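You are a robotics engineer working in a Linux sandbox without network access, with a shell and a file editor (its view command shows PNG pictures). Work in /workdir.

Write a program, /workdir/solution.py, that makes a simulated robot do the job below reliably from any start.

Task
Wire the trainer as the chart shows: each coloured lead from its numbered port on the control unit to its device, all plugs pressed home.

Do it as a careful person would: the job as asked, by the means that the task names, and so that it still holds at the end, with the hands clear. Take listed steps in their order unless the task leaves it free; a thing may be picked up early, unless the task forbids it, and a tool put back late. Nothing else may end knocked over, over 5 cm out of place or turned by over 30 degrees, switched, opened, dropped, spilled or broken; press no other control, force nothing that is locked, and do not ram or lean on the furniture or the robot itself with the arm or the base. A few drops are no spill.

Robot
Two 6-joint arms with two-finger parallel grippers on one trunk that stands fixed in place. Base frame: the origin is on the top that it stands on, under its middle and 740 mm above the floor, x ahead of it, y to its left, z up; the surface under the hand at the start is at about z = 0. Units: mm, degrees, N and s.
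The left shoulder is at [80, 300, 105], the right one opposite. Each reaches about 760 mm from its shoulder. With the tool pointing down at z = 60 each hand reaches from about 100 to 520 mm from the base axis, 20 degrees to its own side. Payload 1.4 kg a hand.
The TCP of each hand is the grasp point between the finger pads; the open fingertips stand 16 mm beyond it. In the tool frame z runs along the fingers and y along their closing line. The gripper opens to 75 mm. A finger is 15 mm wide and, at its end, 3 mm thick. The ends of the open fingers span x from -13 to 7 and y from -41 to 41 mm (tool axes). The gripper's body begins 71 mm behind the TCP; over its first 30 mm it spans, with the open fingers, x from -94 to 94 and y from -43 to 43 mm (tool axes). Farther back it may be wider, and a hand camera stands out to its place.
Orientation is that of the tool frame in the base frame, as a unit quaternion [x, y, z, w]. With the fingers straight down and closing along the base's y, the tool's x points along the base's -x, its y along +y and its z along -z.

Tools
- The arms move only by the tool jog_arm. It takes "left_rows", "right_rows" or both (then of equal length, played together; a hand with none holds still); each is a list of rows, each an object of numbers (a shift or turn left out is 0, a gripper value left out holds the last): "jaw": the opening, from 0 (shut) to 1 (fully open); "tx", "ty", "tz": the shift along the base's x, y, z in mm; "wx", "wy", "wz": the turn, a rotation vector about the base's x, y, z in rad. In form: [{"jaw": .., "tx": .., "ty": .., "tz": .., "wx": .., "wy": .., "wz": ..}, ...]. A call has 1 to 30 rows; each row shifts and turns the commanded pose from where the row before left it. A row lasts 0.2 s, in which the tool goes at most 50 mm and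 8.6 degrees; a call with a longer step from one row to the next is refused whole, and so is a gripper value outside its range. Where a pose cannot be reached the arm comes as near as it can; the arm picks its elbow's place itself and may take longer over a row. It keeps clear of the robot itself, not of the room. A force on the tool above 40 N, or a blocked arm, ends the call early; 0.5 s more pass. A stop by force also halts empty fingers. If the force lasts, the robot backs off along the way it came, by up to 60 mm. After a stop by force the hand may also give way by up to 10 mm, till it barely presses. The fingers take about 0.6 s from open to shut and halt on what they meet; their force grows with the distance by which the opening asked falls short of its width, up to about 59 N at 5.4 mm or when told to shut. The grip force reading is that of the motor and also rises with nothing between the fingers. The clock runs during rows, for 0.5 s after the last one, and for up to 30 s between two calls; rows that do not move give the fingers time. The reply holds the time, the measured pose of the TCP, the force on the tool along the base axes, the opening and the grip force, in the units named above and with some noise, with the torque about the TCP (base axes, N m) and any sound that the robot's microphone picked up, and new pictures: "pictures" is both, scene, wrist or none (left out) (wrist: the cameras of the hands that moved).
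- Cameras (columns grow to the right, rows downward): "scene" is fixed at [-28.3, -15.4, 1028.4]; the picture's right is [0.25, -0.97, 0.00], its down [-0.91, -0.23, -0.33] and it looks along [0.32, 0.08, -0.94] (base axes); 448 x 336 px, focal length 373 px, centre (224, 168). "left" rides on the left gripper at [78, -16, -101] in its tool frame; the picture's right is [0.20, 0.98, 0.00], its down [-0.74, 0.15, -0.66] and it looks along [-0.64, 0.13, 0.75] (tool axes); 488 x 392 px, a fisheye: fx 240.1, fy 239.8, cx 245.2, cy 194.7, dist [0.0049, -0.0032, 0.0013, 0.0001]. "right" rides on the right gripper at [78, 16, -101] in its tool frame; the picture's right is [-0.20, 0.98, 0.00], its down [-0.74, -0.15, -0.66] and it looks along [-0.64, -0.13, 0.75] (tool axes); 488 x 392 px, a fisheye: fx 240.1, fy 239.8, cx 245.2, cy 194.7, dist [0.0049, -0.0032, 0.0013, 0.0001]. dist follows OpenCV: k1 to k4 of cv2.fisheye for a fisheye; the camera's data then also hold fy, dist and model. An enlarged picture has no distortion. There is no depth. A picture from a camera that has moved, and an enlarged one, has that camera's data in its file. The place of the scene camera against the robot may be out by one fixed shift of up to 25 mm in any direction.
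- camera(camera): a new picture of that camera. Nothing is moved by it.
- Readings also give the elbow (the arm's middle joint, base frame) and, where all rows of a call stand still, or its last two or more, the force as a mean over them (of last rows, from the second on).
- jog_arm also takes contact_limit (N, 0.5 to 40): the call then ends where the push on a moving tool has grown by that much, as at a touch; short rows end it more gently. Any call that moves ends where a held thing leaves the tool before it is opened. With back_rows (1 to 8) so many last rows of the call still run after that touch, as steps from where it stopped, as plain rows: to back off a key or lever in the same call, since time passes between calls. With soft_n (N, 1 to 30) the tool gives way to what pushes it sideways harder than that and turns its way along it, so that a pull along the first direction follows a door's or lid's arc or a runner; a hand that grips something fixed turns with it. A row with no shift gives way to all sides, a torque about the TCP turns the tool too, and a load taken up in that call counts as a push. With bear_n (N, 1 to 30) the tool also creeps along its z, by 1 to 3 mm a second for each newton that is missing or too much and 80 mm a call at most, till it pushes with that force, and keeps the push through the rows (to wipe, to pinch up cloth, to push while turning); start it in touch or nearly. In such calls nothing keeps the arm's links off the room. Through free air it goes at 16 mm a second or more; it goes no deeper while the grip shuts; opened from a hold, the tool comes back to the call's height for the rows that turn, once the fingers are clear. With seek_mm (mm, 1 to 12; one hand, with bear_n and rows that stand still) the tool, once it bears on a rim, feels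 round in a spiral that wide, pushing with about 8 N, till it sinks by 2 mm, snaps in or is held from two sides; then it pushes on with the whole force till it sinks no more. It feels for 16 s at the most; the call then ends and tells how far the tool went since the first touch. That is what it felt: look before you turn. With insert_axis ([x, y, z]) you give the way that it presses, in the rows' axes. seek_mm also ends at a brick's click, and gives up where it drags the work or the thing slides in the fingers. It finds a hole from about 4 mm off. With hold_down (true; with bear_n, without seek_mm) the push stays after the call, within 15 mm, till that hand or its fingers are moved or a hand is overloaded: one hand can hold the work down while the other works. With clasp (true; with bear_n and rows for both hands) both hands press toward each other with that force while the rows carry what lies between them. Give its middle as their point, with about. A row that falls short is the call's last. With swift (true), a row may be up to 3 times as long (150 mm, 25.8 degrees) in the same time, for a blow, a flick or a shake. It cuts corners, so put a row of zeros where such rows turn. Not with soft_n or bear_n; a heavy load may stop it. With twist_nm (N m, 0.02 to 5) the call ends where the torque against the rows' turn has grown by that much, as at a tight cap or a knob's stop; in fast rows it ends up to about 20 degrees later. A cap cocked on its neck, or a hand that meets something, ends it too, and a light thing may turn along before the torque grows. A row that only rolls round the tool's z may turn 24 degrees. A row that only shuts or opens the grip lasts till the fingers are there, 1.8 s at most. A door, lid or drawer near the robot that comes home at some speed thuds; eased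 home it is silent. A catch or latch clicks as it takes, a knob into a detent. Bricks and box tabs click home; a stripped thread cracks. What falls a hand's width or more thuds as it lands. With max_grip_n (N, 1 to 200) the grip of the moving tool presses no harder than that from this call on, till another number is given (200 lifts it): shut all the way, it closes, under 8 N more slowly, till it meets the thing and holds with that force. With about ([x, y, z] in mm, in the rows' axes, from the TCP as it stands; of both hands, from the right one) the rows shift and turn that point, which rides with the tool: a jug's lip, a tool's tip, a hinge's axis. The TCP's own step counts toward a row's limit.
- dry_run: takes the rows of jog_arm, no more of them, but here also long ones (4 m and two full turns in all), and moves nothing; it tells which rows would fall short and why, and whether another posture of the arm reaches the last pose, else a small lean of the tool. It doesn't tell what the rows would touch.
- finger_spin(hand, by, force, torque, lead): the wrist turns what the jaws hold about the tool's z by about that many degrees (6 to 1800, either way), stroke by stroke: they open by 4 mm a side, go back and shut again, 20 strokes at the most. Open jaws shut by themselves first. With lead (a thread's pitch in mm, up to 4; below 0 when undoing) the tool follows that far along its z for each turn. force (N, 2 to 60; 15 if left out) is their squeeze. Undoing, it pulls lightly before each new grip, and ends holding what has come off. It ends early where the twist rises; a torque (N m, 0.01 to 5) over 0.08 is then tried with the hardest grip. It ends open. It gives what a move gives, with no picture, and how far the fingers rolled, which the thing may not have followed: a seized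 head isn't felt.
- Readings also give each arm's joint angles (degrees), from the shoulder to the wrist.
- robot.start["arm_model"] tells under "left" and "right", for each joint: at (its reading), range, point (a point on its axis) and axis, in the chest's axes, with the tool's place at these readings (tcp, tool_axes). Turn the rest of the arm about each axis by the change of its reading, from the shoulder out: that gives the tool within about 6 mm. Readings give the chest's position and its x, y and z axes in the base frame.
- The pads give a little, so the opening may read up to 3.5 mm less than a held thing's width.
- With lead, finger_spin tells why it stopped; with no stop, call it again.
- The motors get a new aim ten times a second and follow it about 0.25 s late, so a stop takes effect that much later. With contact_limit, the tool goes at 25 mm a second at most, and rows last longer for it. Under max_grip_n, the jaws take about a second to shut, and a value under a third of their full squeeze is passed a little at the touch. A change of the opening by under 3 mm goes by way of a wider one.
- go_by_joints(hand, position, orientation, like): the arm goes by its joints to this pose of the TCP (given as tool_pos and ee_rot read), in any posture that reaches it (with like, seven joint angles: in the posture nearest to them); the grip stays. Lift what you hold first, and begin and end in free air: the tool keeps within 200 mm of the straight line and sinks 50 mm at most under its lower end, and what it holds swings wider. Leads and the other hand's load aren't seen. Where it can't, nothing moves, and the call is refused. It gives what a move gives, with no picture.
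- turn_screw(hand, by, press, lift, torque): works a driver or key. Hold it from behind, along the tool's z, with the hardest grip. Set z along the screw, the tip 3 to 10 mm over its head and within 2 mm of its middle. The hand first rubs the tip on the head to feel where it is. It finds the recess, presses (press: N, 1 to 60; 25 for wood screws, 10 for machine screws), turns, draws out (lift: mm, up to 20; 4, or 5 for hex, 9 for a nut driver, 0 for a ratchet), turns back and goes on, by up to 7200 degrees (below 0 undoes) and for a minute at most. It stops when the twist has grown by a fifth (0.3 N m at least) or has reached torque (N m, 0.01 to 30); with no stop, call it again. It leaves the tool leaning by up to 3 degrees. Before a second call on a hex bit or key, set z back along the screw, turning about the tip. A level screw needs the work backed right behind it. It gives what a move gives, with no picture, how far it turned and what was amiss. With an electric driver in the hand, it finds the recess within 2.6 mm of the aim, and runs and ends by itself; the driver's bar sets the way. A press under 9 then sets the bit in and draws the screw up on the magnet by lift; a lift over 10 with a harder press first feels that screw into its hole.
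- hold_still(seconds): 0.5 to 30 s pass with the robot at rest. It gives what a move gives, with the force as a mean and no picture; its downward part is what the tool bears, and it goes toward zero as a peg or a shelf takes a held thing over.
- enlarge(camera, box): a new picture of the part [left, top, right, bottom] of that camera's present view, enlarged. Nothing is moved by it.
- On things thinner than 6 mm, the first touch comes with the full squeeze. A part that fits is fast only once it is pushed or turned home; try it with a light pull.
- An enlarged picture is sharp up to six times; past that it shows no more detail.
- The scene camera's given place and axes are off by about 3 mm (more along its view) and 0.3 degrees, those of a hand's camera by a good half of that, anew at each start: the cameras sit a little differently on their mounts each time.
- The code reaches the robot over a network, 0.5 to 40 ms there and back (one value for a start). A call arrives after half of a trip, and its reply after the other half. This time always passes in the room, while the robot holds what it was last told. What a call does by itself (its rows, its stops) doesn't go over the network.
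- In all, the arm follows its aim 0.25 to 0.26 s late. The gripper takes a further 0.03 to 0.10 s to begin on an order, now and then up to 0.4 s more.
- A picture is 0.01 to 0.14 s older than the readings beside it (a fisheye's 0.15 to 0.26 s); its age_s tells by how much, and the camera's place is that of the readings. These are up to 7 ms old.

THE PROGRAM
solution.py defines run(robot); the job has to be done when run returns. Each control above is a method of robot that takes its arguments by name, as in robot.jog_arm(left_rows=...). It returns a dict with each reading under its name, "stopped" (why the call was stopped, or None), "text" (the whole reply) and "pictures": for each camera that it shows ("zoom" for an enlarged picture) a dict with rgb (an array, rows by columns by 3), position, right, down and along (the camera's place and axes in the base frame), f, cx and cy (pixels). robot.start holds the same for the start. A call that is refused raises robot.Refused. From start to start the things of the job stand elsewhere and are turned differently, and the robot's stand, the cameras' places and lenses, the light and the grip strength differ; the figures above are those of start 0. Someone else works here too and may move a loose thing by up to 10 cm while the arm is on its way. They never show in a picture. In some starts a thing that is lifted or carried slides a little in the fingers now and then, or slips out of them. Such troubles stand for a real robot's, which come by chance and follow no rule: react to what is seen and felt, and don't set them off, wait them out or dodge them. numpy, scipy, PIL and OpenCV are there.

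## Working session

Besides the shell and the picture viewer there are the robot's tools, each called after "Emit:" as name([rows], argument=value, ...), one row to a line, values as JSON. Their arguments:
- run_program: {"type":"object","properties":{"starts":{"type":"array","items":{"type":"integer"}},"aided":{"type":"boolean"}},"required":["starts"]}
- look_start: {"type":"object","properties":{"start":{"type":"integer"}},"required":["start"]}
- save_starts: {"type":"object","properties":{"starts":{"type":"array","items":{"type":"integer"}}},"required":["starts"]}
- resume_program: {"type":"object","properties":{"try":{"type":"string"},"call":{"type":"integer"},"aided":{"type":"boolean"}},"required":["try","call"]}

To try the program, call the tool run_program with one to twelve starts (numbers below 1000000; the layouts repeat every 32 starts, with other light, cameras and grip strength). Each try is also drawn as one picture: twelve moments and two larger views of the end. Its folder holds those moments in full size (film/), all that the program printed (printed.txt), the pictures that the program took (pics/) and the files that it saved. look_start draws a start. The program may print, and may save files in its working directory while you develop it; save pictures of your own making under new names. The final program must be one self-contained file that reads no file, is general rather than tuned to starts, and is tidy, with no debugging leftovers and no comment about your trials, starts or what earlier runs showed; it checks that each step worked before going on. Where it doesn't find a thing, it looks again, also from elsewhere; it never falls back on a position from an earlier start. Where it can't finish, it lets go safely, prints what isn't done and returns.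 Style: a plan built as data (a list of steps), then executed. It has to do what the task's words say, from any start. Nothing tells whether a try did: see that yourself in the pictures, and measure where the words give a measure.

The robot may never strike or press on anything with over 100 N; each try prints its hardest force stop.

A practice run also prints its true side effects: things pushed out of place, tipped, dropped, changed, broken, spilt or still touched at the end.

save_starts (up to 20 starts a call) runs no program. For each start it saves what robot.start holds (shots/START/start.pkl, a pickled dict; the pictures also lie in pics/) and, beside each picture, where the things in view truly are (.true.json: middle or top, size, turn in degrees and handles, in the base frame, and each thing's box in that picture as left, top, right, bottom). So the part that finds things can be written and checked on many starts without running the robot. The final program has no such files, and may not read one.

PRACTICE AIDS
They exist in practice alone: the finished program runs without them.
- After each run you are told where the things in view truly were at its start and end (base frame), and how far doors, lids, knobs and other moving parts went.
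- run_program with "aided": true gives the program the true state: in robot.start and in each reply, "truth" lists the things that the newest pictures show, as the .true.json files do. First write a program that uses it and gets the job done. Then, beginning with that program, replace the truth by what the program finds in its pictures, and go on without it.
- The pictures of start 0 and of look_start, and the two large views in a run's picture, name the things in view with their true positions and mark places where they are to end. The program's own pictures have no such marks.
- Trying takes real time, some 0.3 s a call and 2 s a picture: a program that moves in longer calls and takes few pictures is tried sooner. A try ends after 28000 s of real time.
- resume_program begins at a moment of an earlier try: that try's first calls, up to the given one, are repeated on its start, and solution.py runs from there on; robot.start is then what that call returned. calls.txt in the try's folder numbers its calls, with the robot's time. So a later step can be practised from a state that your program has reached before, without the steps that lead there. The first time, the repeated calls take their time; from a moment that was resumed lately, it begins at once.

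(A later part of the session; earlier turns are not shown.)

```bash
cd /workdir && cat src/a_base.py src/g_plan.py
```

```text
"""Wires the trainer as its chart shows.

The hands' readings are degrees and millimetres off, so each hand measures its true pose with its own
camera against the trainer's front face. Unless said otherwise, poses are 4 x 4 matrices in the trainer
frame: origin on the table under the middle of the four ports, x into the face, y to the left, z up.
"""
import collections
import functools
import itertools

import cv2
import numpy as np
from scipy.spatial.distance import cdist
from scipy.spatial.transform import Rotation
from scipy.special import expit

CHART = [("red", "1", "MOTOR"), ("yellow", "2", "BEAM"), ("blue", "3", "VALVE"), ("green", "4", "COLOUR")]
SOCKET_Y = {"BEAM": 280.0, "COLOUR": 175.0, "1": 69.0, "2": 23.0, "3": -23.0, "4": -69.0,
            "MOTOR": -175.0, "VALVE": -280.0}
SOCKET_Z = 34.0
HOLE_R, RING_INNER_R, RING_OUTER_R = 3.25, 5.9, 10.4


# ---------------------------------------------------------------- geometry

def frame(rotation=np.eye(3), origin=(0, 0, 0)):
    result = np.eye(4)
    result[:3, :3], result[:3, 3] = rotation, origin
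    return result


def turn(vector):
    return cv2.Rodrigues(np.asarray(vector, float))[0]


def turn_vector(rotation):
    return Rotation.from_matrix(rotation).as_rotvec()


def placed(x=0.0, y=0.0, z=0.0, yaw=0.0, pitch=0.0, roll=0.0):
    return frame(Rotation.from_euler("ZYX", [yaw, pitch, roll], degrees=True).as_matrix(), (x, y, z))


def inverse(pose):
    return frame(pose[:3, :3].T, -pose[:3, :3].T @ pose[:3, 3])


def carry(pose, points):
    return np.asarray(points, float) @ pose[:3, :3].T + pose[:3, 3]


def shifted(pose, step):
    """The pose moved by step[:3] and turned about its own origin by step[3:]."""
    step = np.r_[step, np.zeros(6 - len(step))]
    return frame(turn(step[3:]) @ pose[:3, :3], pose[:3, 3] + step[:3])


def step_between(a, b):
    return np.r_[b[:3, 3] - a[:3, 3], turn_vector(b[:3, :3] @ a[:3, :3].T)]


def yaw_of(pose):
    return np.degrees(np.arctan2(pose[1, 0], pose[0, 0]))


def wrapped(degrees):
    return (degrees + 180) % 360 - 180


def unit(vectors):
    return vectors / (np.linalg.norm(vectors, axis=-1, keepdims=True) + 1e-12)


# ---------------------------------------------------------------- pictures

class Picture:
    """One picture with its lens. Points are given in the camera's frame."""

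    def __init__(self, data, balance=None):
        rgb = np.asarray(data["rgb"], np.float32)
        if balance is None:
            lit = rgb[(rgb.min(2) > 50) & (rgb.max(2) < 245)]
            balance = 1 / np.median(lit / lit.mean(1, keepdims=True), axis=0) if len(lit) else np.ones(3, np.float32)
        self.balance, self.rgb = balance, rgb * balance
        self.grey = cv2.GaussianBlur(0.7 * self.rgb.mean(2) + 0.3 * self.rgb.min(2), (0, 0), 0.6)
        self.size = np.array(self.rgb.shape[1::-1])
        self.focal = np.array([data["f"], data.get("fy", data["f"])])
        self.centre = np.array([data["cx"], data["cy"]])
        self.dist = data["dist"] if data.get("model") == "fisheye" else None
        axes = Rotation.from_matrix(np.array([data["right"], data["down"], data["along"]]).T)
        self.reading = frame(axes.as_matrix(), data["position"])

    def project(self, points):
        if self.dist is None:
            scale = 1 / np.maximum(points[..., 2], 1.0)
        else:
            radius = np.hypot(points[..., 0], points[..., 1]) + 1e-9
            angle = np.arctan2(radius, points[..., 2])
            scale = angle * np.polyval(np.r_[self.dist[::-1], 1.0], angle ** 2) / radius
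        return points[..., :2] * scale[..., None] * self.focal + self.centre

    def shows(self, pixels, margin=2):
        inside = ((pixels > margin) & (pixels < self.size - margin)).all(-1)
        if self.dist is not None:
            inside &= np.linalg.norm((pixels - self.centre) / self.focal, axis=-1) < 1.03
        return inside

    @staticmethod
    def sample(image, pixels, interpolation=cv2.INTER_LINEAR):
        grid = np.clip(pixels - 0.5, -9, 4000).astype(np.float32)
        return cv2.remap(image, grid[..., 0], grid[..., 1], interpolation, borderMode=cv2.BORDER_REPLICATE)


def find_edges(picture, image, points, normals, tangents, reach, least):
    """Looks up to `reach` mm across model edges for the steepest rise of a grey image along the normals,
    or for the steepest change of a coloured one.

    Returns the pixels found, the edges' normals in the picture, pixels per mm and which were found.
    """
    pixels = picture.project(points)
    along = picture.project(points + 0.05 * tangents) - pixels
    across = unit(np.c_[-along[:, 1], along[:, 0]])
    scale = ((picture.project(points + 0.05 * normals) - pixels) * across).sum(1) / 0.05
    across *= np.sign(scale)[:, None]
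    scale = np.abs(scale) + 1e-6
    spacing = np.maximum(reach * scale, 1.5) / 10
    line = pixels[:, None] + across[:, None] * (spacing[:, None] * np.arange(-12, 13))[..., None]
    profile = picture.sample(image, line, cv2.INTER_CUBIC)
    if profile.ndim == 3:
        profile = (profile * unit(profile[:, -4:].mean(1) - profile[:, :4].mean(1))[:, None]).sum(2)
    rise = (profile[:, 2:] - profile[:, :-2]) / (2 * spacing[:, None])
    rows, peak = np.arange(len(points)), rise[:, 1:-1].argmax(1) + 1
    before, top, after = rise[rows, peak - 1], rise[rows, peak], rise[rows, peak + 1]
    found = (top > least) & (top >= before) & (top >= after) & picture.shows(line).all(1)
    offset = peak - 11 + np.clip((before - after) / (2 * (before - 2 * top + after) - 1e-9), -1, 1)
    return pixels + across * (offset * spacing)[:, None], across, scale, found


def robust_fit(misfit, covariance, start=None, worth=1.0, rounds=4):
    """Gauss-Newton with a prior round zero. Misfits are in units of their noise, and outliers fade.

    Returns the best step, the misfits that are left, and the step's covariance.
    """
    root = np.linalg.cholesky(covariance)
    x = np.zeros(len(root)) if start is None else np.linalg.solve(root, start)
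    for _ in range(rounds):
        now = misfit(root @ x)
        slope = np.stack([(misfit(root @ (x + d)) - now) / 1e-3 for d in np.eye(len(x)) * 1e-3], 1)
        weighted = worth * slope.T / (1 + (now / 2) ** 2) ** 2
        normal = weighted @ slope + np.eye(len(x))
        x = x - np.linalg.solve(normal, weighted @ now + x)
    return root @ x, misfit(root @ x), root @ np.linalg.inv(normal) @ root.T


# ---------------------------------------------------------------- planning

# The two ends of a lead follow each other, the left one first, so `end ^ 1` is the other end.
ENDS = [(colour, socket) for colour, *sockets in CHART for socket in sorted(sockets, key=SOCKET_Y.get, reverse=True)]
HOME_PLACES = np.array([(HOME_DEPTH - TIP[0], SOCKET_Y[socket], 0) for _, socket in ENDS])
SPOTS = np.array([(x, y, 0.0) for x in range(-175, -60, 35) for y in range(-300, 301, 30)])
CABLE_LENGTH, DRAG_FROM, TAUT_AT = 380.0, 240.0, 300.0
SEEN_BLUR, FORESEEN_BLUR = 3.0, 8.0
HALF_DONE = 0.5  # A move costs 1, and this much more for each other lead that waits with one plug in.

# A place is x, y and heading of a plug. A cable is a list of x, y and blur in mm.
# `under[a, b]` tells that lead a passes under lead b if they touch, and `links[a, b]` is the sum of the signs
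# of those crossings. Carrying a plug of a cannot change that sum. If both sums are not 0, the leads are hooked.
Lead = collections.namedtuple("Lead", "places loose cable homes")
Layout = collections.namedtuple("Layout", "places loose cables under links")
Step = collections.namedtuple("Step", "action hand end hold target outcome")
Draft = collections.namedtuple("Draft", "score paid layout steps")


def leads_of(layout):
    return [Lead(layout.places[2 * k:2 * k + 2], layout.loose[2 * k:2 * k + 2], cable, HOME_PLACES[2 * k:2 * k + 2])
            for k, cable in enumerate(layout.cables)]


def backward(places):
    """The ways in which the cables leave plugs at these places."""
    return -np.stack([np.cos(np.radians(places[..., 2])), np.sin(np.radians(places[..., 2]))], -1)


def cable_course(a, b):
    """Where cables are expected to lie between plugs at the places a and b."""
    ways = backward(a), backward(b)
    boots = [end[:, :2] + 26 * way for end, way in zip((a, b), ways)]
    gap = np.linalg.norm(boots[1] - boots[0], axis=1, keepdims=True)
    slack = 0.6 * np.sqrt(np.maximum(CABLE_LENGTH ** 2 - gap ** 2, 0))
    inward = 0.36 * np.clip((gap - 90) / 150, 0, 1) * (boots[1] - boots[0])
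    inward[:, 1] += 0.8 * np.maximum(100 - abs(a[:, 1] - b[:, 1]), 0)
    t = np.linspace(0, 1, 24)[:, None, None]
    curve = ((1 - t) ** 3 * boots[0] + 3 * (1 - t) ** 2 * t * (boots[0] + slack * ways[0] + inward)
             + 3 * (1 - t) * t ** 2 * (boots[1] + slack * ways[1] - inward) + t ** 3 * boots[1])
    points = np.concatenate([a[None, :, :2], curve, b[None, :, :2]]).swapaxes(0, 1)
    return np.dstack([points, np.full(points.shape[:2], FORESEEN_BLUR)])


def offsets_to(points, others):
    """The x and y offsets from each point to each of the others."""
    return [others[..., None, :, k] - points[..., k, None] for k in (0, 1)]


def nearness(points, others, reach, blur):
    """Rises from 0 to 1 as each point comes within reach of one of the others."""
    x, y = offsets_to(points, others)
    return expit((reach - np.sqrt((x * x + y * y).min(-1, initial=1e6))) / blur)


def touching(lead, other):
    """Whether the cable of one lead touches that of another, of which there may be many outcomes."""
    blur = lead.cable[:, 2].max(initial=0) + other.cable[..., 2].max(initial=0)
    gaps = cdist(lead.cable[:, :2], other.cable[..., :2].reshape(-1, 2)).min(0, initial=99)
    return gaps.reshape(other.cable.shape[:-1]).min(-1, initial=99) < 1.4 * blur


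def crossings(course, other):
    """For each pair of segments of two courses: 1 if the other crosses to the left, -1 if to the right, else 0."""
    def passing(line, points):
        (x, y), way = offsets_to(line[..., :-1, :], points), np.diff(line, axis=-2)
        return np.diff((way[..., :1] * y > way[..., 1:2] * x).astype(np.int8))
    return passing(course, other) * abs(passing(other, course)).swapaxes(-1, -2)


def hindrance(places, other, covers, along=0):
    """The cost of taking plugs beside another lead. If that covers their cables close behind them, it also snags."""
    pinch, blur = places[..., :2] - along * backward(places), other.cable[..., 2].max(initial=SEEN_BLUR)
    boots = other.places[..., :2] + np.where(other.loose, 12, 35)[..., None] * backward(other.places)
    by_plugs = 3 * nearness(pinch, np.concatenate([other.places[..., :2], boots], -2), 25, blur)
    by_cable = np.where(covers | (along != 0), 3, 1) * nearness(pinch, other.cable, 16, blur)
    return np.maximum(by_plugs, by_cable) + covers * nearness(places[..., :2] + 38 * backward(places), other.cable, 16, blur)


def hindered(layout, end, places, along=0):
    return sum(hindrance(places, other, layout.under[end // 2, k], along)
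               for k, other in enumerate(leads_of(layout)) if k != end // 2)


def flanks(places, lead):
    """Whether each place lies within a lead's loop, and else on which side of it: left is 1 and right is -1."""
    (x, y), (plug_x, plug_y) = offsets_to(places, lead.cable), offsets_to(places, lead.places)
    left, right = [((abs(x) < 12) & (side * y > 0)).any(-1) | ((plug_x < 12) & (side * plug_y > 0)).any(-1)
                   for side in (1, -1)]
    return left & right, 1 * right - left


def passes(lead, other, goals):
    """Whether each plug of a lead passes another lead on the way to these goals, and whether just one lies within it."""
    (inside, side), (goal_inside, goal_side) = flanks(lead.places, other), flanks(goals, other)
    return (inside != goal_inside) | (side * goal_side < 0), inside[..., :1] != inside[..., 1:]


def tangling(drawn_out, hooks, movable):
    """The cost of carrying a lead that another covers, if it is drawn out from under that or ends hooked round it."""
    return (0.3 + 1.7 * drawn_out + 4.7 * hooks) * (1 + 0.5 * movable)


def clash(lead, other, covered):
    """About what another lead, as it lies now, adds to the cost of wiring this one."""
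    if not lead.loose.any():
        return 0
    covered, movable = np.asarray(covered)[..., None], other.loose.any(-1, keepdims=True)
    taking = hindrance(lead.places, other, covered) * np.where(movable, 0.6, 1)
    passing, pinned = passes(lead, other, lead.homes)
    carrying = covered * tangling(passing & ~pinned, passing & pinned, movable)
    return (taking * lead.loose).sum(-1) + (carrying * lead.loose).max(-1)


def coming_clash(lead, index):
    """About what it costs if the lead with this index is wired while this one lies as it does."""
    return 2.5 * np.tanh(clash(lead, WIRED[index], touching(WIRED[index], lead)) / 2.5)


def strain(left, right):
    """The cost of having a lead's plugs so far apart that one is dragged, or so close that the lead curls."""
    spread = np.linalg.norm(left[..., :2] - right[..., :2], axis=-1)
    return (np.maximum(spread - DRAG_FROM, 0) / 130) ** 2 + (np.maximum(75 - left[..., 1] + right[..., 1], 0) / 25) ** 2


WIRED = [Lead(homes, np.zeros(2, bool), cable_course(homes[:1], homes[1:])[0], homes)
         for homes in HOME_PLACES.reshape(-1, 2, 3)]
ORDERS = np.array([np.greater.outer(ranks, ranks) for ranks in itertools.permutations(range(len(CHART)))])


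class Planner:
    """A beam search for the order of moves that wires all leads without burying or tangling one."""

    def __init__(self, hands, layout, setbacks, detours):
        self.hands, self.layout, self.setbacks, self.detours = hands, layout, setbacks, detours
        self.spots = {hand: np.array([hand.can_take(*spot) for spot in SPOTS.tolist()]) for hand in hands}

    @staticmethod
    def stretch(hand, y):
        """A small cost for reaching across to the other arm's side."""
        return np.maximum(-(y + hand.trainer[1, 3]) * hand.sign, 0) / 600

    @staticmethod
    def surely_takes(hand, x, y, yaw):
        """Whether a hand can take a plug that is expected about there."""
        return all(hand.can_take(round(x / 35) * 35 - 10, round(y / 30) * 30, round(yaw / 20) * 20 + off) for off in (-20, 20))

    def moves_needed(self, end, places):
        """About how many moves take a plug from each of these places to its socket."""
        takers = [[hand for hand in self.hands if self.surely_takes(hand, *place)] for place in places.tolist()]
        return np.array([1 if any(hand.can_plug_in(ENDS[end][1]) for hand in hands) else 2 if hands else 3 for hands in takers])

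    def price(self, layout, end, hand, hold):
        """The cost of taking a plug with this hand and hold: infinite if it cannot."""
        x, y, yaw = place = layout.places[end]
        if (place == self.layout.places[end]).all():
            able = hand.can_take(round(x), round(y), round(yaw), hold)
        else:
            able = hold == WORK_HOLD and self.surely_takes(hand, x, y, yaw)
        if not able:
            return np.inf
        unmoved = np.linalg.norm(place[:2] - self.layout.places[end, :2]) < 40
        return (1 + 0.6 * (hold != WORK_HOLD) + self.stretch(hand, y) + unmoved * self.setbacks[end, hand.side, hold.along]
                + hindered(layout, end, place[None], hold.along)[0])

    def choices(self, layout, end):
        """The ways to move a plug: a hold and targets, with the best hand and its price for each target.

        Holds other than the working one only lay the plug nearby, to turn it or to free it.
        """
        place, targets = layout.places[end], np.vstack([SPOTS, HOME_PLACES[end]])
        prices = [self.price(layout, end, hand, WORK_HOLD) for hand in self.hands]
        totals = np.array([np.where(np.r_[self.spots[hand], hand.can_plug_in(ENDS[end][1])],
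                                    price + self.stretch(hand, targets[:, 1]), np.inf)
                           for hand, price in zip(self.hands, prices)])
        able = totals.min(0) < np.inf
        if able.any():
            yield WORK_HOLD, targets[able], totals.argmin(0)[able], totals.min(0)[able]
        for hold, (index, hand) in itertools.product(HOLDS[1:] if min(prices) > 2.5 else [], enumerate(self.hands)):
            price = self.price(layout, end, hand, hold)
            if price < min(prices):
                near = SPOTS[np.linalg.norm(SPOTS[:, :2] - place[:2], axis=1) < 130, :2].tolist()
                targets = [(*spot, heading) for heading in ((-100, 100) if hold.yaw else (0,)) for spot in near
                           if abs(wrapped(heading + hold.yaw) - wrapped(place[2] + hold.yaw)) < 150
                           and hand.can_take(*spot, heading, hold)]
                if targets:
                    yield hold, np.array(targets, float), [index] * len(targets), price

    def outcomes(self, layout, end, targets):
        """For each target of a plug: how its lead then lies, and what the move costs apart from other leads."""
        lead, mate = leads_of(layout)[end // 2], layout.places[end ^ 1]
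        places = np.repeat(lead.places[None], len(targets), 0)
        places[:, end % 2] = targets
        way, home = np.linalg.norm(targets[:, :2] - layout.places[end, :2], axis=1), (targets == HOME_PLACES[end]).all(1)
        idle = (way < 45) & (abs(targets[:, 2] - layout.places[end, 2]) < 35)
        detours = (self.detours[end] + max(self.detours.total() - 2, 0)) * (layout.loose == self.layout.loose).all()
        setback = 0.3 * (targets[:, 0] < -150) + np.maximum(layout.places[end, 0] - targets[:, 0] - 50, 0) / 250
        cost = strain(places[:, 0], places[:, 1]) + way / 3000 + setback + 2 * idle * ~home
        span = np.linalg.norm(mate[:2] - np.c_[behind(targets[:, 0]), targets[:, 1]], axis=1)
        if layout.loose[end ^ 1]:
            excess = span - DRAG_FROM - 0.9 * (CARRY_Z - carry_height(way))
            drag = unit(np.c_[np.full(len(targets), -230), targets[:, 1]] - mate[:2]) * np.maximum(excess, 0)[:, None]
            turned = np.clip(excess / 60 + 0.8, 0, 1) * (45 * np.sign(mate[1] - targets[:, 1]) - mate[2])
            places[:, 1 - end % 2] += np.c_[drag, turned]
            track = mate[:2] + drag[:, None] * np.array([0.4, 0.7, 1.0, 1.3])[:, None]
            plugs = layout.places[layout.loose & (np.arange(len(ENDS)) // 2 != end // 2)]
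            cost += (excess > 10) * nearness(track, plugs, 35, FORESEEN_BLUR).max(1)
        else:
            cost = np.where(home, 0, cost + 9 * (span > TAUT_AT))
        loose = lead.loose & ~np.outer(home, np.arange(2) == end % 2)
        return Lead(places, loose, cable_course(places[:, 0], places[:, 1]), lead.homes), cost + 0.4 * detours * ~home

    def outlook(self, index, lead):
        """About what is left to pay for a lead by itself, for each of its outcomes."""
        places, loose = lead.places.reshape(-1, 2, 3), lead.loose.reshape(-1, 2)
        moves = sum(self.moves_needed(2 * index + k, places[:, k]) * loose[:, k] for k in (0, 1) if loose[:, k].any())
        first = np.minimum(strain(lead.homes[0], places[:, 1]), strain(places[:, 0], lead.homes[1]))
        return moves + np.minimum(first, 1.3) * loose.all(1)

    def grow(self, draft):
        """The most promising drafts that are one move longer."""
        layout, leads = draft.layout, leads_of(draft.layout)
        covered = layout.under & [[touching(a, b) for b in leads] for a in leads] | (layout.links != 0)
        left = np.array([[self.outlook(a, lead)[0] if a == b else clash(lead, other, covered[a, b])
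                          for b, other in enumerate(leads)] for a, lead in enumerate(leads)])
        coming = np.array([[coming_clash(lead, b) if a != b and other.loose.any() else 0.0
                            for b, other in enumerate(leads)] for a, lead in enumerate(leads)])
        for end in np.flatnonzero(layout.loose):
            mine = end // 2
            others = [index for index in range(len(leads)) if index != mine]
            for hold, targets, hands, prices in self.choices(layout, end):
                lead, costs = self.outcomes(layout, end, targets)
                under, links, later = (np.repeat(table[None], len(targets), 0) for table in (covered, layout.links, coming))
                later[~lead.loose.any(1), :, mine] = 0
                ahead = self.outlook(mine, lead) + left[np.ix_(others, others)].sum()
                for other in others:
                    pinned = layout.links[mine, other]
                    links[:, other, mine] = pinned + crossings(lead.cable[..., :2], leads[other].cable[:, :2]).sum((1, 2))
                    drawn_out = passes(leads[mine], leads[other], targets[:, None])[0][:, end % 2] & (pinned == 0)
                    hooks = abs(pinned * links[:, other, mine])
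                    costs += covered[mine, other] * tangling(drawn_out, hooks, leads[other].loose.any())
                    under[:, mine, other] &= ~drawn_out
                    under[:, other, mine] = ~under[:, mine, other] | (links[:, other, mine] != 0)
                    touches = touching(leads[other], lead)
                    ahead += clash(lead, leads[other], touches & under[:, mine, other])
                    ahead += clash(leads[other], lead, touches & under[:, other, mine])
                    later[:, mine, other] = coming_clash(lead, other) if leads[other].loose.any() else 0
                ahead += np.tensordot(later, ORDERS, [(1, 2), (1, 2)]).min(1)
                ahead += 2 * abs(links * links.swapaxes(1, 2)).sum((1, 2))
                begun = sum(leads[other].loose.sum() == 1 for other in others)
                ahead += HALF_DONE * begun * (lead.loose.sum(1) == 1) + HALF_DONE * begun * (begun - 1) / 2
                costs += draft.paid + prices + HALF_DONE * begun
                for k in {*(costs + ahead).argsort()[:2], len(targets) - 1}:
                    after = Layout(layout.places.copy(), layout.loose.copy(), list(layout.cables), under[k], links[k])
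                    after.places[2 * mine:2 * mine + 2], after.loose[end] = lead.places[k], lead.loose[k, end % 2]
                    after.cables[mine] = lead.cable[k]
                    step = Step("lay down" if after.loose[end] else "plug in", self.hands[hands[k]], end, hold, targets[k], after)
                    yield Draft(costs[k] + ahead[k], costs[k], after, draft.steps + [step])

    @staticmethod
    def best_of(drafts, count):
        """The best drafts that differ from each other, with no more than three that took the same plugs in turn."""
        chosen, kinds = {}, collections.Counter()
        for draft in sorted(drafts, key=lambda draft: draft.score):
            key = np.round(draft.layout.places[:, :2] / 50).astype(int).tobytes()
            kind = draft.layout.loose.tobytes(), draft.steps[-1].action == "lay down" and draft.steps[-1].end
            if key not in chosen and kinds[kind] < 3 and len(chosen) < count:
                chosen[key] = draft
                kinds[kind] += 1
        return list(chosen.values())

    def plan(self, width=10):
        """Each round plugs in one more plug, after up to three moves that only lay plugs elsewhere."""
        beam = [Draft(0.0, 0.0, self.layout, [])]
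        while True:
            drafts, further = beam, []
            for _ in range(4):
                grown = [longer for draft in drafts for longer in self.grow(draft)]
                further = self.best_of(further + [d for d in grown if d.steps[-1].action == "plug in"], width)
                limit = further[0].score + 2.5 if further else np.inf
                drafts = self.best_of([d for d in grown if d.steps[-1].action == "lay down" and d.score < limit], width)
            if not further:
                self.cost = beam[0].score
                return beam[0].steps
            beam = further
```

```bash
cd /workdir && cat src/f_work.py src/h_run.py
```

```text
# ---------------------------------------------------------------- handling plugs

TIP = np.array([BODY_LENGTH / 2 + PIN_LENGTH, 0, 0])
HOME_DEPTH, SEATED_DEPTH, SNAP_DEPTH, HOLDING_DEPTH = 9.6, 8.8, 7.0, 4.0
WORK_OPENING, HOVER = 28.0, 36.0
FLAT_WIDTH, DIAGONAL_WIDTH = 15.5, 20.6
CARRY_Z, LOWEST_RELEASE, REACH_ACROSS = 150.0, 20.0, 150.0
PLUG_BOX = list(itertools.product((-26, 15.5), (-8.5, 8.5), (-8.5, 8.5)))
JOINT_MARGINS = np.radians([(5, 5), (5, 5), (30, 5), (5, 5), (5, 5), (5, 5)])
TRAINER_BOXES = [(-8, 335, 10), (0, 100, 92), (0, 322, 71), (10, 322, 118), (100, 335, 400)]
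GRIPPER_EDGES = np.array([(x, side * (WORK_OPENING / 2 + 3 + 0.3 * (16 - z)), z) for z in range(16, -72, -3)
                          for x in (0.98 * z - 21, 6) for side in (-1, 0, 1)]
                         + list(itertools.product((-94, 100), (-43, 43), (-71, -101))))

# Zones round the place of a pinch as x, y and z, each with the share of it that other leads may cover.
BODY_ZONES = [((-17, 6), (-6, 6), (9.5,), 0.04), ((-12, 3), (8, 16), (0,), 0.25), ((-12, 3), (-16, -8), (0,), 0.25)]
CABLE_ZONES = [((-12, 3), (-13, 13), (-5.5,), 0.04)]

Hold = collections.namedtuple("Hold", "along tilt yaw")
HOLDS = [Hold(along, tilt, yaw) for along in (0, -42) for tilt, yaw in ((35, 0), (0, 0), (35, 180), (0, 180))]
WORK_HOLD = HOLDS[0]


class Trouble(Exception):
    """A step has not worked. The message tells what was seen or felt."""


def grip(hold):
    """The tool's pose in the frame of the plug whose body or cable it holds."""
    ahead, height = (6, 9) if hold.along else (13, 13.5)
    return placed(hold.along, yaw=hold.yaw) @ tool_pose(-ahead * hold.tilt / WORK_HOLD.tilt, 0, height, 0, hold.tilt)


def in_socket(socket, depth=HOME_DEPTH):
    """The pose of a plug whose pin is this deep in a socket."""
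    return placed(depth - TIP[0], SOCKET_Y[socket], SOCKET_Z)


def raised(pose, height):
    return shifted(pose, [0, 0, height])


def upright(plug):
    """A lying plug's pose as the fingers take it: square to the table, and following its slope as far as they can."""
    pitch = np.clip(-np.degrees(np.arcsin(plug[2, 0])), -6, 30)
    return placed(*plug[:2, 3], max(plug[2, 3], BODY_HALF), yaw_of(plug), pitch)


def on_edge(plug):
    """Whether a plug is rolled so far that it does not lie on one of its flats."""
    return abs(plug[2, 1:3]).min() > np.sin(np.radians(12))


def behind(x):
    """Where a plug that lies at x, or is to end there, is raised or lowered."""
    return np.clip(x - 55, -215, -130)


def carry_height(way):
    return np.minimum(CARRY_Z, 50 + way)


def apart(a, b):
    return np.linalg.norm(a[:2, 3] - b[:2, 3])


def room_for(tool):
    """How far the gripper stays from the trainer in this pose."""
    x, y, z = carry(tool, GRIPPER_EDGES).T
    return min(np.max([front - x, abs(y) - half, z - top], 0).min() for front, half, top in TRAINER_BOXES)


class Worker(Hand):
    """A hand that finds, takes, lays down and plugs in plugs. `held` is a held plug's pose in the tool's frame."""

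    def __init__(self, robot, side, depths):
        self.held = self.hold = None
        self.depths = depths
        super().__init__(robot, side)

    def obstacles(self):
        plugs = [inverse(self.tool()) @ in_socket(socket) for socket in self.depths]
        plugs += [] if self.held is None else [self.held]
        return super().obstacles() + [carry(plug, PLUG_BOX) for plug in plugs if (inverse(self.mount) @ plug)[2, 3] > 30]

    def can_reach(self, tool):
        joints, miss = self.joints_for(tool)
        pose = self.forward(joints)[0]
        return (miss < 1 and (np.c_[joints - self.limits[:, 0], self.limits[:, 1] - joints] > JOINT_MARGINS).all()
                and (self.sign * carry(pose, [(0, 0, 0), (0, 0, -186)])[:, 1] > -REACH_ACROSS).all()
                and not self.off_foot(pose, 4).any())

    @functools.lru_cache(maxsize=None)
    def can_take(self, x, y, yaw, hold=WORK_HOLD):
        tool = placed(x, y, BODY_HALF, yaw) @ grip(hold)
        return room_for(tool) > 2 and self.can_reach(tool)

    @functools.lru_cache(maxsize=None)
    def can_plug_in(self, socket):
        return self.can_reach(in_socket(socket, HOME_DEPTH + 10) @ grip(WORK_HOLD))

    def view_from(self, viewpoint):
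        """Goes to a pose of the base frame that is given for the left hand and mirrored for the right."""
        x, y, z, yaw, tilt = viewpoint
        joints = self.solve(tool_pose(x, self.sign * y, z, self.sign * yaw, tilt))[0]
        if abs(self.opening - WORK_OPENING) > 4:
            self.set_jaws(WORK_OPENING)
        if abs(joints - self.aim).max() > 1e-3:
            self.swing(joints)

    def move(self, *tools, **options):
        if not self.go(*tools, **options):
            raise Trouble(f"the {self.side} arm was stopped: {self.reply['stopped'] or 'out of reach'}")

    def bring(self, *plugs, **options):
        """Moves the held plug through these poses."""
        self.move(*[plug @ inverse(self.held) for plug in plugs], **options)

    def set_jaws(self, opening):
        self.play([{"jaw": opening / FULL_OPENING}, {"tx": 0.0}])

    def camera(self):
        return self.tool() @ self.mount

    def close_up(self, pose, along=0):
        """An enlarged picture of the place of a plug, and of its cable as far as `along`."""
        point = carry(inverse(self.camera()) @ pose, (along / 2, 0, 0))
        half = int(np.clip((35 - along / 2) * self.lens.focal[0] / np.linalg.norm(point), 42, 100))
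        return self.enlarge(self.lens.project(point), half, self.pictures[0].balance)

    def make_out(self, picture, colour, guess):
        """The plug that lies near `guess` in an enlarged picture: its pose, and how well it is seen."""
        camera = self.camera()
        found = [pose for rating, pose in lying_plugs(picture, camera, colour, guess[:2, 3], (80, 80)) if rating > 0.55]
        if not found:
            return guess, 0
        lying = min(found, key=lambda pose: apart(pose, guess))
        seen, share = fit_plug(picture, inverse(camera) @ lying, [3, 3, 1, 1, 1, 6])
        if share < 0.85 or tail_shows(picture, colour, seen) < 0.7:
            sight = lying[:3, 3] - camera[:3, 3]
            starts = [shifted(lying, sight * height / sight[2]) @ placed(0, 0, 0, yaw, pitch, roll)
                      for height, pitch, roll in ((0, 0, 0), (2, 0, 45), (5, 0, 0), (9, 30, 0)) for yaw in (0, 180)]
            fits = [fit_plug(picture, inverse(camera) @ start, [4, 4, 3, 12, 10, 8]) for start in starts + [guess]]
            seen, share = max([(seen, share + 0.06)] + fits,
                              key=lambda fit: fit[1] + 0.25 * tail_shows(picture, colour, fit[0]))
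        return camera @ seen, share

    def depth_in(self, socket, colour):
        """How deep a plug of this colour is seen to sit in a socket: minus infinity if it is not there."""
        picture, back = self.close_up(in_socket(socket)), inverse(self.camera())
        fits = [fit_plug(picture, back @ in_socket(socket, depth) @ placed(roll=roll), [2, 0.7, 0.7, 8, 3, 3])
                for depth in (HOME_DEPTH, 6, 2) for roll in (0, -22, 22, 45)]
        seen, share = max(fits, key=lambda fit: fit[1])
        body = cover(picture.grey.shape, picture.project(carry(seen, BODY))) > 0
        if share > 0.45 and likeness(picture, colour)[body].mean() > 0.4:
            return carry(self.camera() @ seen, TIP)[0]
        return -np.inf

    def others_in_the_way(self, picture, colour, plug, hold):
        """Whether another lead lies where the fingers would close on it or round it."""
        foreign = np.max([likeness(picture, other) for other in HUES if other != colour], 0) > 0.5
        back = inverse(self.camera()) @ plug @ placed(hold.along, yaw=hold.yaw)
        for *box, most in CABLE_ZONES if hold.along else BODY_ZONES:
            zone = cover(foreign.shape, picture.project(carry(back, list(itertools.product(*box))))) > 0
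            if zone.any() and foreign[zone].mean() > most:
                return True
        return False

    def squared(self, held):
        """The pose nearest to `held` that the flat fingers allow: midway between them, and only pitched."""
        nominal = inverse(grip(self.hold))
        return shifted(nominal, step_between(nominal, held) * (1, 0, 1, 0, 1, 0))

    def see_held(self):
        """Measures how the plug sits in the fingers, and gives its pose."""
        if self.opening < 10:
            self.held = None
            raise Trouble("the plug is no longer in the fingers")
        self.look(focus=self.held[:3, 3])
        picture, expected = self.pictures[1], inverse(self.mount) @ self.squared(self.held)
        roll = 45 if self.opening > FLAT_WIDTH else 0
        seen, share = fit_plug(picture, expected, [1.5, 0.4, 1.5, 1, 3, 1], True, roll, (0.9, 0.7, 0.5, 0.4))
        if share < 0.75:
            fits = [fit_plug(picture, expected @ placed(x, 0, z), [2, 0.5, 3, 1, 6, 1], True, roll)
                    for x in (-6, 0, 6) for z in (-4, 0, 4)]
            seen, share = max([(seen, share + 0.1)] + fits, key=lambda fit: fit[1])
        if share < 0.55:
            raise Trouble("the plug cannot be made out in the fingers")
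        self.held = self.mount @ seen
        return self.tool() @ self.held

    def get_over(self, colour, plug, hold):
        """Hovers over a lying plug. Gives its pose as seen from there, and whether another lead is in the way."""
        for _ in range(3):
            self.move(raised(upright(plug) @ grip(hold), HOVER), stride=35.0)
            self.look()
            picture = self.close_up(plug, hold.along)
            plug, share = self.make_out(picture, colour, plug)
            if share < 0.4:
                raise Trouble(f"the {colour} plug is not where it was seen")
            tool = upright(plug) @ grip(hold)
            if room_for(tool) < 0 or self.joints_for(tool)[1] > 1:
                break
            miss = step_between(self.tool(), tool)
            if np.linalg.norm(miss[:2]) < 11 and abs(miss[5]) < np.radians(10):
                return plug, self.others_in_the_way(picture, colour, upright(plug), hold)
        raise Trouble(f"the hand does not get over the {colour} plug")

    def grasp(self, plug, hold, rolled):
        """Closes the fingers on a plug or its cable. A plug that is `rolled` may be taken across its edges."""
        self.move(raised(plug @ grip(hold), 20), plug @ grip(hold), stride=10.0)
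        self.settle(plug @ grip(hold), 2.5)
        self.set_jaws(0)
        self.hold = hold
        self.held = self.squared(inverse(self.tool()) @ plug)
        least, most = (1, 7) if hold.along else (12.5, DIAGONAL_WIDTH if rolled else FLAT_WIDTH)
        if not least < self.opening < most:
            width = self.opening
            self.let_go()
            raise Trouble(f"the fingers shut on {width:.1f} mm, which is not the lead alone")

    def lift(self):
        """Draws the held plug backward, out from under whatever lies on its front."""
        plug = self.tool() @ self.held
        away = shifted(plug, [min(0, -25 * plug[0, 0]), -25 * plug[1, 0], 30])
        self.bring(raised(plug, 6), away, stride=14.0)
        if not self.hold.along:
            self.see_held()

    def carry_to(self, target):
        """Lifts the lead over the others and lowers it behind the target, so that it is drawn and not swept."""
        start = self.tool() @ self.held
        top = carry_height(apart(start, target))
        tops = [placed(x, pose[1, 3], top, yaw_of(pose))
                for x, pose in ((behind(start[0, 3] + 45), start), (behind(target[0, 3]), target))]
        for a, b in itertools.pairwise([start, *tops, raised(tops[1], min(0, 70 - top)), target]):
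            step = step_between(a, b)
            count = int(np.linalg.norm(step[:3]) / 95) + 1
            for part in range(1, count + 1):
                self.bring(shifted(a, step * part / count), stride=32.0)
                if np.linalg.norm(step_between(self.tool(), self.tool(self.aim))[:3]) > 28:
                    raise Trouble("the lead is caught and holds the hand back")
                if self.opening < (0.7 if self.hold.along else 10):
                    self.held = None
                    raise Trouble("the lead has slipped out of the fingers")

    def let_go(self):
        self.glide([self.joints], 12.0, 0)
        self.set_jaws(WORK_OPENING)
        self.held = None
        self.go(raised(self.tool() @ placed(z=-12), 8), raised(self.tool() @ placed(z=-30), 25), stride=14.0)

    def lay(self, spot):
        self.carry_to(raised(spot @ placed(-15), 22))
        self.look()
        tool = spot @ inverse(self.held)
        self.move(raised(tool, max(LOWEST_RELEASE - tool[2, 3], 0)), stride=10.0)
        self.let_go()

    def put_back(self, plug):
        """Lays the held plug where it was taken from, or else straight below, and lets go whatever happens."""
        now = self.tool() @ self.held
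        clear = shifted(now, [min(0, -60 - now[0, 3]), 0, 0])
        height = max(now[2, 3], min(CARRY_Z, apart(now, plug)))
        way = [clear, raised(clear, height - now[2, 3]), raised(plug @ placed(-25), height - plug[2, 3]), raised(plug, 20)]
        self.go(*[pose @ inverse(self.held) for pose in way])
        tool = self.tool()
        self.go(raised(tool, min(LOWEST_RELEASE + 4 - tool[2, 3], 0)), stride=12.0)
        self.let_go()

    def leaning(self, joints, force):
        """The aim at which the arm, held at these joint angles, pushes the plug ahead with this force."""
        pose, slope = self.forward(joints)
        plug = pose @ self.held
        push = force * plug[:3, 0]
        return joints + slope.T @ np.r_[push, np.cross(carry(plug, TIP) - pose[:3, 3], push)] / STIFFNESS

    def tip_at(self, socket):
        """Where the held plug's tip is from a socket's mouth, and how far it is off the socket's axis."""
        tip = carry(self.see_held(), TIP) - (0, SOCKET_Y[socket], SOCKET_Z)
        return tip, np.linalg.norm(tip[1:])

    def start_pin(self, socket):
        """Carries the held plug to a socket and sets its pin into the mouth."""
        self.carry_to(in_socket(socket, -28))
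        self.see_held()
        allowance = np.zeros(3)
        for attempt in range(10):
            if room_for(in_socket(socket) @ inverse(self.held)) < 0.5:
                raise Trouble("the plug sits too far back in the fingers")
            self.bring(shifted(in_socket(socket, -14), allowance), stride=10.0)
            self.bring(shifted(in_socket(socket, -2), allowance), stride=6.0)
            tip, off = self.tip_at(socket)
            if off > 1.9:
                allowance = np.clip(allowance + (0.5 if attempt else 0.25) * ((-2, 0, 0) - tip), -6, 6)
                continue
            joints = self.joints_for(shifted(in_socket(socket, 3), allowance) @ inverse(self.held))[0]
            self.glide([self.led(joints, self.joints)], 3.0, 1)
            self.glide([self.leaning(self.aim, 4)], 6.0, 2)
            tip, off = self.tip_at(socket)
            if tip[0] > 1.0 and off < 1.3:
                return
        raise Trouble(f"the pin does not find socket {socket}")

    def press_home(self, socket):
        """Presses the held plug in, harder each time, and lets it go. Gives how deep it then sits."""
        self.sounds.discard("snap")
        for force in (22, 27, 32):
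            plug = self.tool() @ self.held
            joints = self.joints_for(plug @ placed(HOME_DEPTH - carry(plug, TIP)[0]) @ inverse(self.held))[0]
            self.glide([self.leaning(joints, force)] * 4 + [joints], 35.0, 1)
            (depth, _, _), off = self.tip_at(socket)
            if depth < 1 or off > 2.5:
                break
            if depth > (SNAP_DEPTH if "snap" in self.sounds else SEATED_DEPTH):
                self.let_go()
                return HOME_DEPTH
        if depth < HOLDING_DEPTH:
            raise Trouble(f"the plug does not go home in socket {socket}")
        self.let_go()
        return min(depth, SNAP_DEPTH)


# ---------------------------------------------------------------- the job

# Poses of the left tool in the base frame: x, y, z, heading and tilt.
REST, PARK = (255, 290, 220, -25, 19), (230, 420, 250, 20, 32)
VIEWPOINTS = [(270, 150, 215, 0, 20), REST, (230, 150, 170, 0, 3), (290, 400, 180, 20, 8), (210, 230, 140, -50, -5)]
TABLE_VIEWS = [(235, 300, 150, 0, -4), (235, 200, 150, 0, -4), (230, 390, 150, 30, -4)]
MOST_PLANS, MOST_PRESSES = 40, 3


class Bench:
    """What is known of the leads, and the steps that change it."""

    def __init__(self, robot):
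        self.robot, self.depths, self.plugs, self.layout, self.overview = robot, {}, {}, None, None
        self.hands = [Worker(robot, side, self.depths) for side in ("left", "right")]
        self.setbacks, self.detours, self.presses = (collections.Counter() for _ in range(3))

    def find_trainer(self):
        for hand in self.hands:
            for viewpoint in TABLE_VIEWS:
                hand.view_from(viewpoint)
                if hand.centre_camera():
                    break
            for viewpoint in VIEWPOINTS:
                hand.view_from(viewpoint)
                if hand.find_trainer():
                    break
            else:
                raise Trouble(f"the {hand.side} camera does not find the trainer")
            hand.view_from(REST)

    def unplugged(self, colour):
        return [end for end, (its, socket) in enumerate(ENDS) if its == colour and socket not in self.depths]

    def sight_plugs(self, hands, colour, found):
        """Adds the loose plugs of one colour that these hands see to `found`, each with how well it is seen."""
        sightings = [(rating - apart(pose, hand.camera()) / 2500, pose, hand) for hand in hands for rating, pose
                     in lying_plugs(hand.pictures[0], hand.camera(), colour, span=(260, 520)) if pose[0, 3] < -14]
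        known = [self.plugs[end] for end in self.unplugged(colour) if end in self.plugs]
        for rating, pose, hand in sorted(sightings, key=lambda sighting: -sighting[0]):
            if rating < 0.3 or sum(share > 0.8 for _, share in found) >= len(self.unplugged(colour)):
                break
            if any(apart(pose, other) < 14 and share > 0.8 for other, share in found):
                continue
            same = [old for old in known if apart(old, pose) < 4 and abs(old[:3, 0] @ pose[:3, 0]) > 0.96]
            pose, share = (same[0], 0.85) if same and rating > 0.65 else hand.make_out(hand.close_up(pose), colour, pose)
            twins = [other for other in found if apart(pose, other[0]) < 14]
            if share > max([0.45] + [its for _, its in twins]) and pose[0, 3] < -12 and pose[2, 3] < 27:
                found[:] = [other for other in found if apart(pose, other[0]) >= 14] + [(pose, share)]

    def survey(self):
        """Finds the loose plugs and the cables, from more viewpoints while a plug is missing."""
        found = {colour: [] for colour in HUES}
        for viewpoint in [REST] + [other for other in VIEWPOINTS if other != REST]:
            missing = [colour for colour in HUES if sum(share > 0.65 for _, share in found[colour]) < len(self.unplugged(colour))]
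            if not missing:
                break
            for hand in self.hands:
                hand.view_from(viewpoint)
            hands = [hand for hand in self.hands if hand.look() or viewpoint == REST and hand.find_trainer()]
            for colour in missing:
                self.sight_plugs(hands, colour, found[colour])
        self.park()
        before, self.plugs = self.plugs, {}
        for colour in HUES:
            ends = self.unplugged(colour)
            poses = [pose for pose, _ in sorted(found[colour], key=lambda entry: -entry[1])[:len(ends)]]
            self.plugs.update(zip(ends, sorted(poses, key=lambda pose: -pose[1, 3])))
        for end, side, along in list(self.setbacks):
            if end not in self.plugs or end not in before or apart(before[end], self.plugs[end]) > 30:
                del self.setbacks[end, side, along]
        self.overview = self.overview or Overview(self.robot, self.hands[0].trainer, self.plugs)
        self.layout = self.overview.layout([self.plugs.get(end, in_socket(socket)) for end, (_, socket) in enumerate(ENDS)],
                                           np.isin(np.arange(len(ENDS)), list(self.plugs)))

    def park(self, but=None):
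        for hand in self.hands:
            if hand is not but:
                hand.view_from(PARK)

    def nearest_hand(self, y):
        return min(self.hands, key=lambda hand: abs(carry(hand.trainer, (0, y, 0))[1] - hand.pivots[0, 1]))

    def inspect(self):
        """Measures from above how deep each plug sits that was plugged in, and forgets those that have come out."""
        seen = dict.fromkeys(self.depths, -np.inf)
        for aside, y in itertools.product((0, 30), (228, 0, -228)):
            group = [(colour, socket) for colour, socket in ENDS
                     if abs(SOCKET_Y[socket] - y) < 100 and seen.get(socket, HOME_DEPTH) < SEATED_DEPTH]
            if group:
                hand = self.nearest_hand(y)
                self.park(but=hand)
                hand.view_from(REST)
                hand.go(tool_pose(-35 - aside, y + aside, 140, 0, 10), stride=35.0)
                hand.look()
                seen.update({socket: max(seen[socket], hand.depth_in(socket, colour)) for colour, socket in group})
        self.depths.clear()
        self.depths.update({socket: depth for socket, depth in seen.items() if depth > -5})
        for hand in self.hands:
            hand.sounds.clear()

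    def make_plan(self):
        pressing = [Step("press home", self.nearest_hand(SOCKET_Y[socket]), end, WORK_HOLD, HOME_PLACES[end], self.layout)
                    for end, (_, socket) in enumerate(ENDS)
                    if self.depths.get(socket, HOME_DEPTH) < SEATED_DEPTH and self.presses[socket] < MOST_PRESSES]
        return pressing + Planner(self.hands, self.layout, self.setbacks, self.detours).plan()

    def press_again(self, step):
        hand, socket = step.hand, ENDS[step.end][1]
        plug = in_socket(socket, self.depths[socket])
        self.presses[socket] += 1
        hand.view_from(REST)
        hand.move(raised(plug @ grip(step.hold), HOVER), stride=35.0)
        hand.look()
        hand.grasp(plug, step.hold, rolled=True)
        try:
            hand.see_held()
            self.depths[socket] = hand.press_home(socket)
        finally:
            if hand.held is not None:
                hand.let_go()

    def move_plug(self, step):
        hand, (colour, socket) = step.hand, ENDS[step.end]
        hand.view_from(REST)
        plug, in_the_way = hand.get_over(colour, self.plugs[step.end], step.hold)
        if in_the_way and self.setbacks[step.end, hand.side, step.hold.along] < 4:
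            for other in self.hands:
                self.setbacks[step.end, other.side, step.hold.along] += 2
            raise Trouble(f"another lead lies in the way of the {colour} plug")
        hand.grasp(upright(plug), step.hold, on_edge(plug))
        try:
            hand.lift()
            if step.action == "lay down":
                self.detours[step.end] += 1
                hand.lay(placed(*step.target[:2], BODY_HALF, step.target[2]))
            else:
                hand.start_pin(socket)
                self.depths[socket] = hand.press_home(socket)
                self.detours.clear()
        except Trouble:
            if hand.held is not None:
                hand.put_back(upright(plug))
            raise

    def as_foreseen(self, done, coming):
        """Whether the table looks as the plan expected after one step, so that the coming one still suits it."""
        ahead = np.array([self.layout.places[coming.end], coming.target])[:1 + (coming.action == "lay down")]
        return ((self.layout.loose == done.outcome.loose).all() and coming.hold == WORK_HOLD
                and (self.layout.links == done.outcome.links).all()
                and (abs(self.layout.places - done.outcome.places) < (20, 20, 20)).all()
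                and coming.hand.can_take(*ahead[0].round()) and hindered(self.layout, coming.end, ahead).max() < 0.15)

    def execute(self, plan):
        """Carries out a plan's steps in turn, till one fails or the leads lie otherwise than it expected."""
        actions = {"plug in": self.move_plug, "lay down": self.move_plug, "press home": self.press_again}
        for step, coming in itertools.zip_longest(plan, plan[1:]):
            try:
                actions[step.action](step)
            except Trouble as trouble:
                print(f"Trying anew: {trouble}.")
                self.setbacks[step.end, step.hand.side, step.hold.along] += 1
                coming = None
            step.hand.view_from(REST)
            if (any("pop" in hand.sounds for hand in self.hands) or len(self.depths) == len(ENDS)
                    or self.depths.get(ENDS[step.end][1], HOME_DEPTH) < SEATED_DEPTH):
                self.inspect()
            self.survey()
            if coming is None or not self.as_foreseen(step, coming):
                return

    def undone(self):
        return [f"{colour} lead in socket {socket}" for colour, socket in ENDS if self.depths.get(socket, 0) < SEATED_DEPTH]


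def run(robot):
    bench = Bench(robot)
    try:
        bench.find_trainer()
        bench.survey()
        for _ in range(MOST_PLANS):
            plan = bench.make_plan()
            if not plan:
                break
            bench.execute(plan)
    except (Trouble, robot.Refused) as trouble:
        print(f"Stopped: {trouble}")
        for hand in bench.hands:
            if hand.held is not None:
                hand.let_go()
    bench.park()
    print("Not done: " + ", ".join(bench.undone()) if bench.undone() else "All leads are wired as the chart shows.")
```

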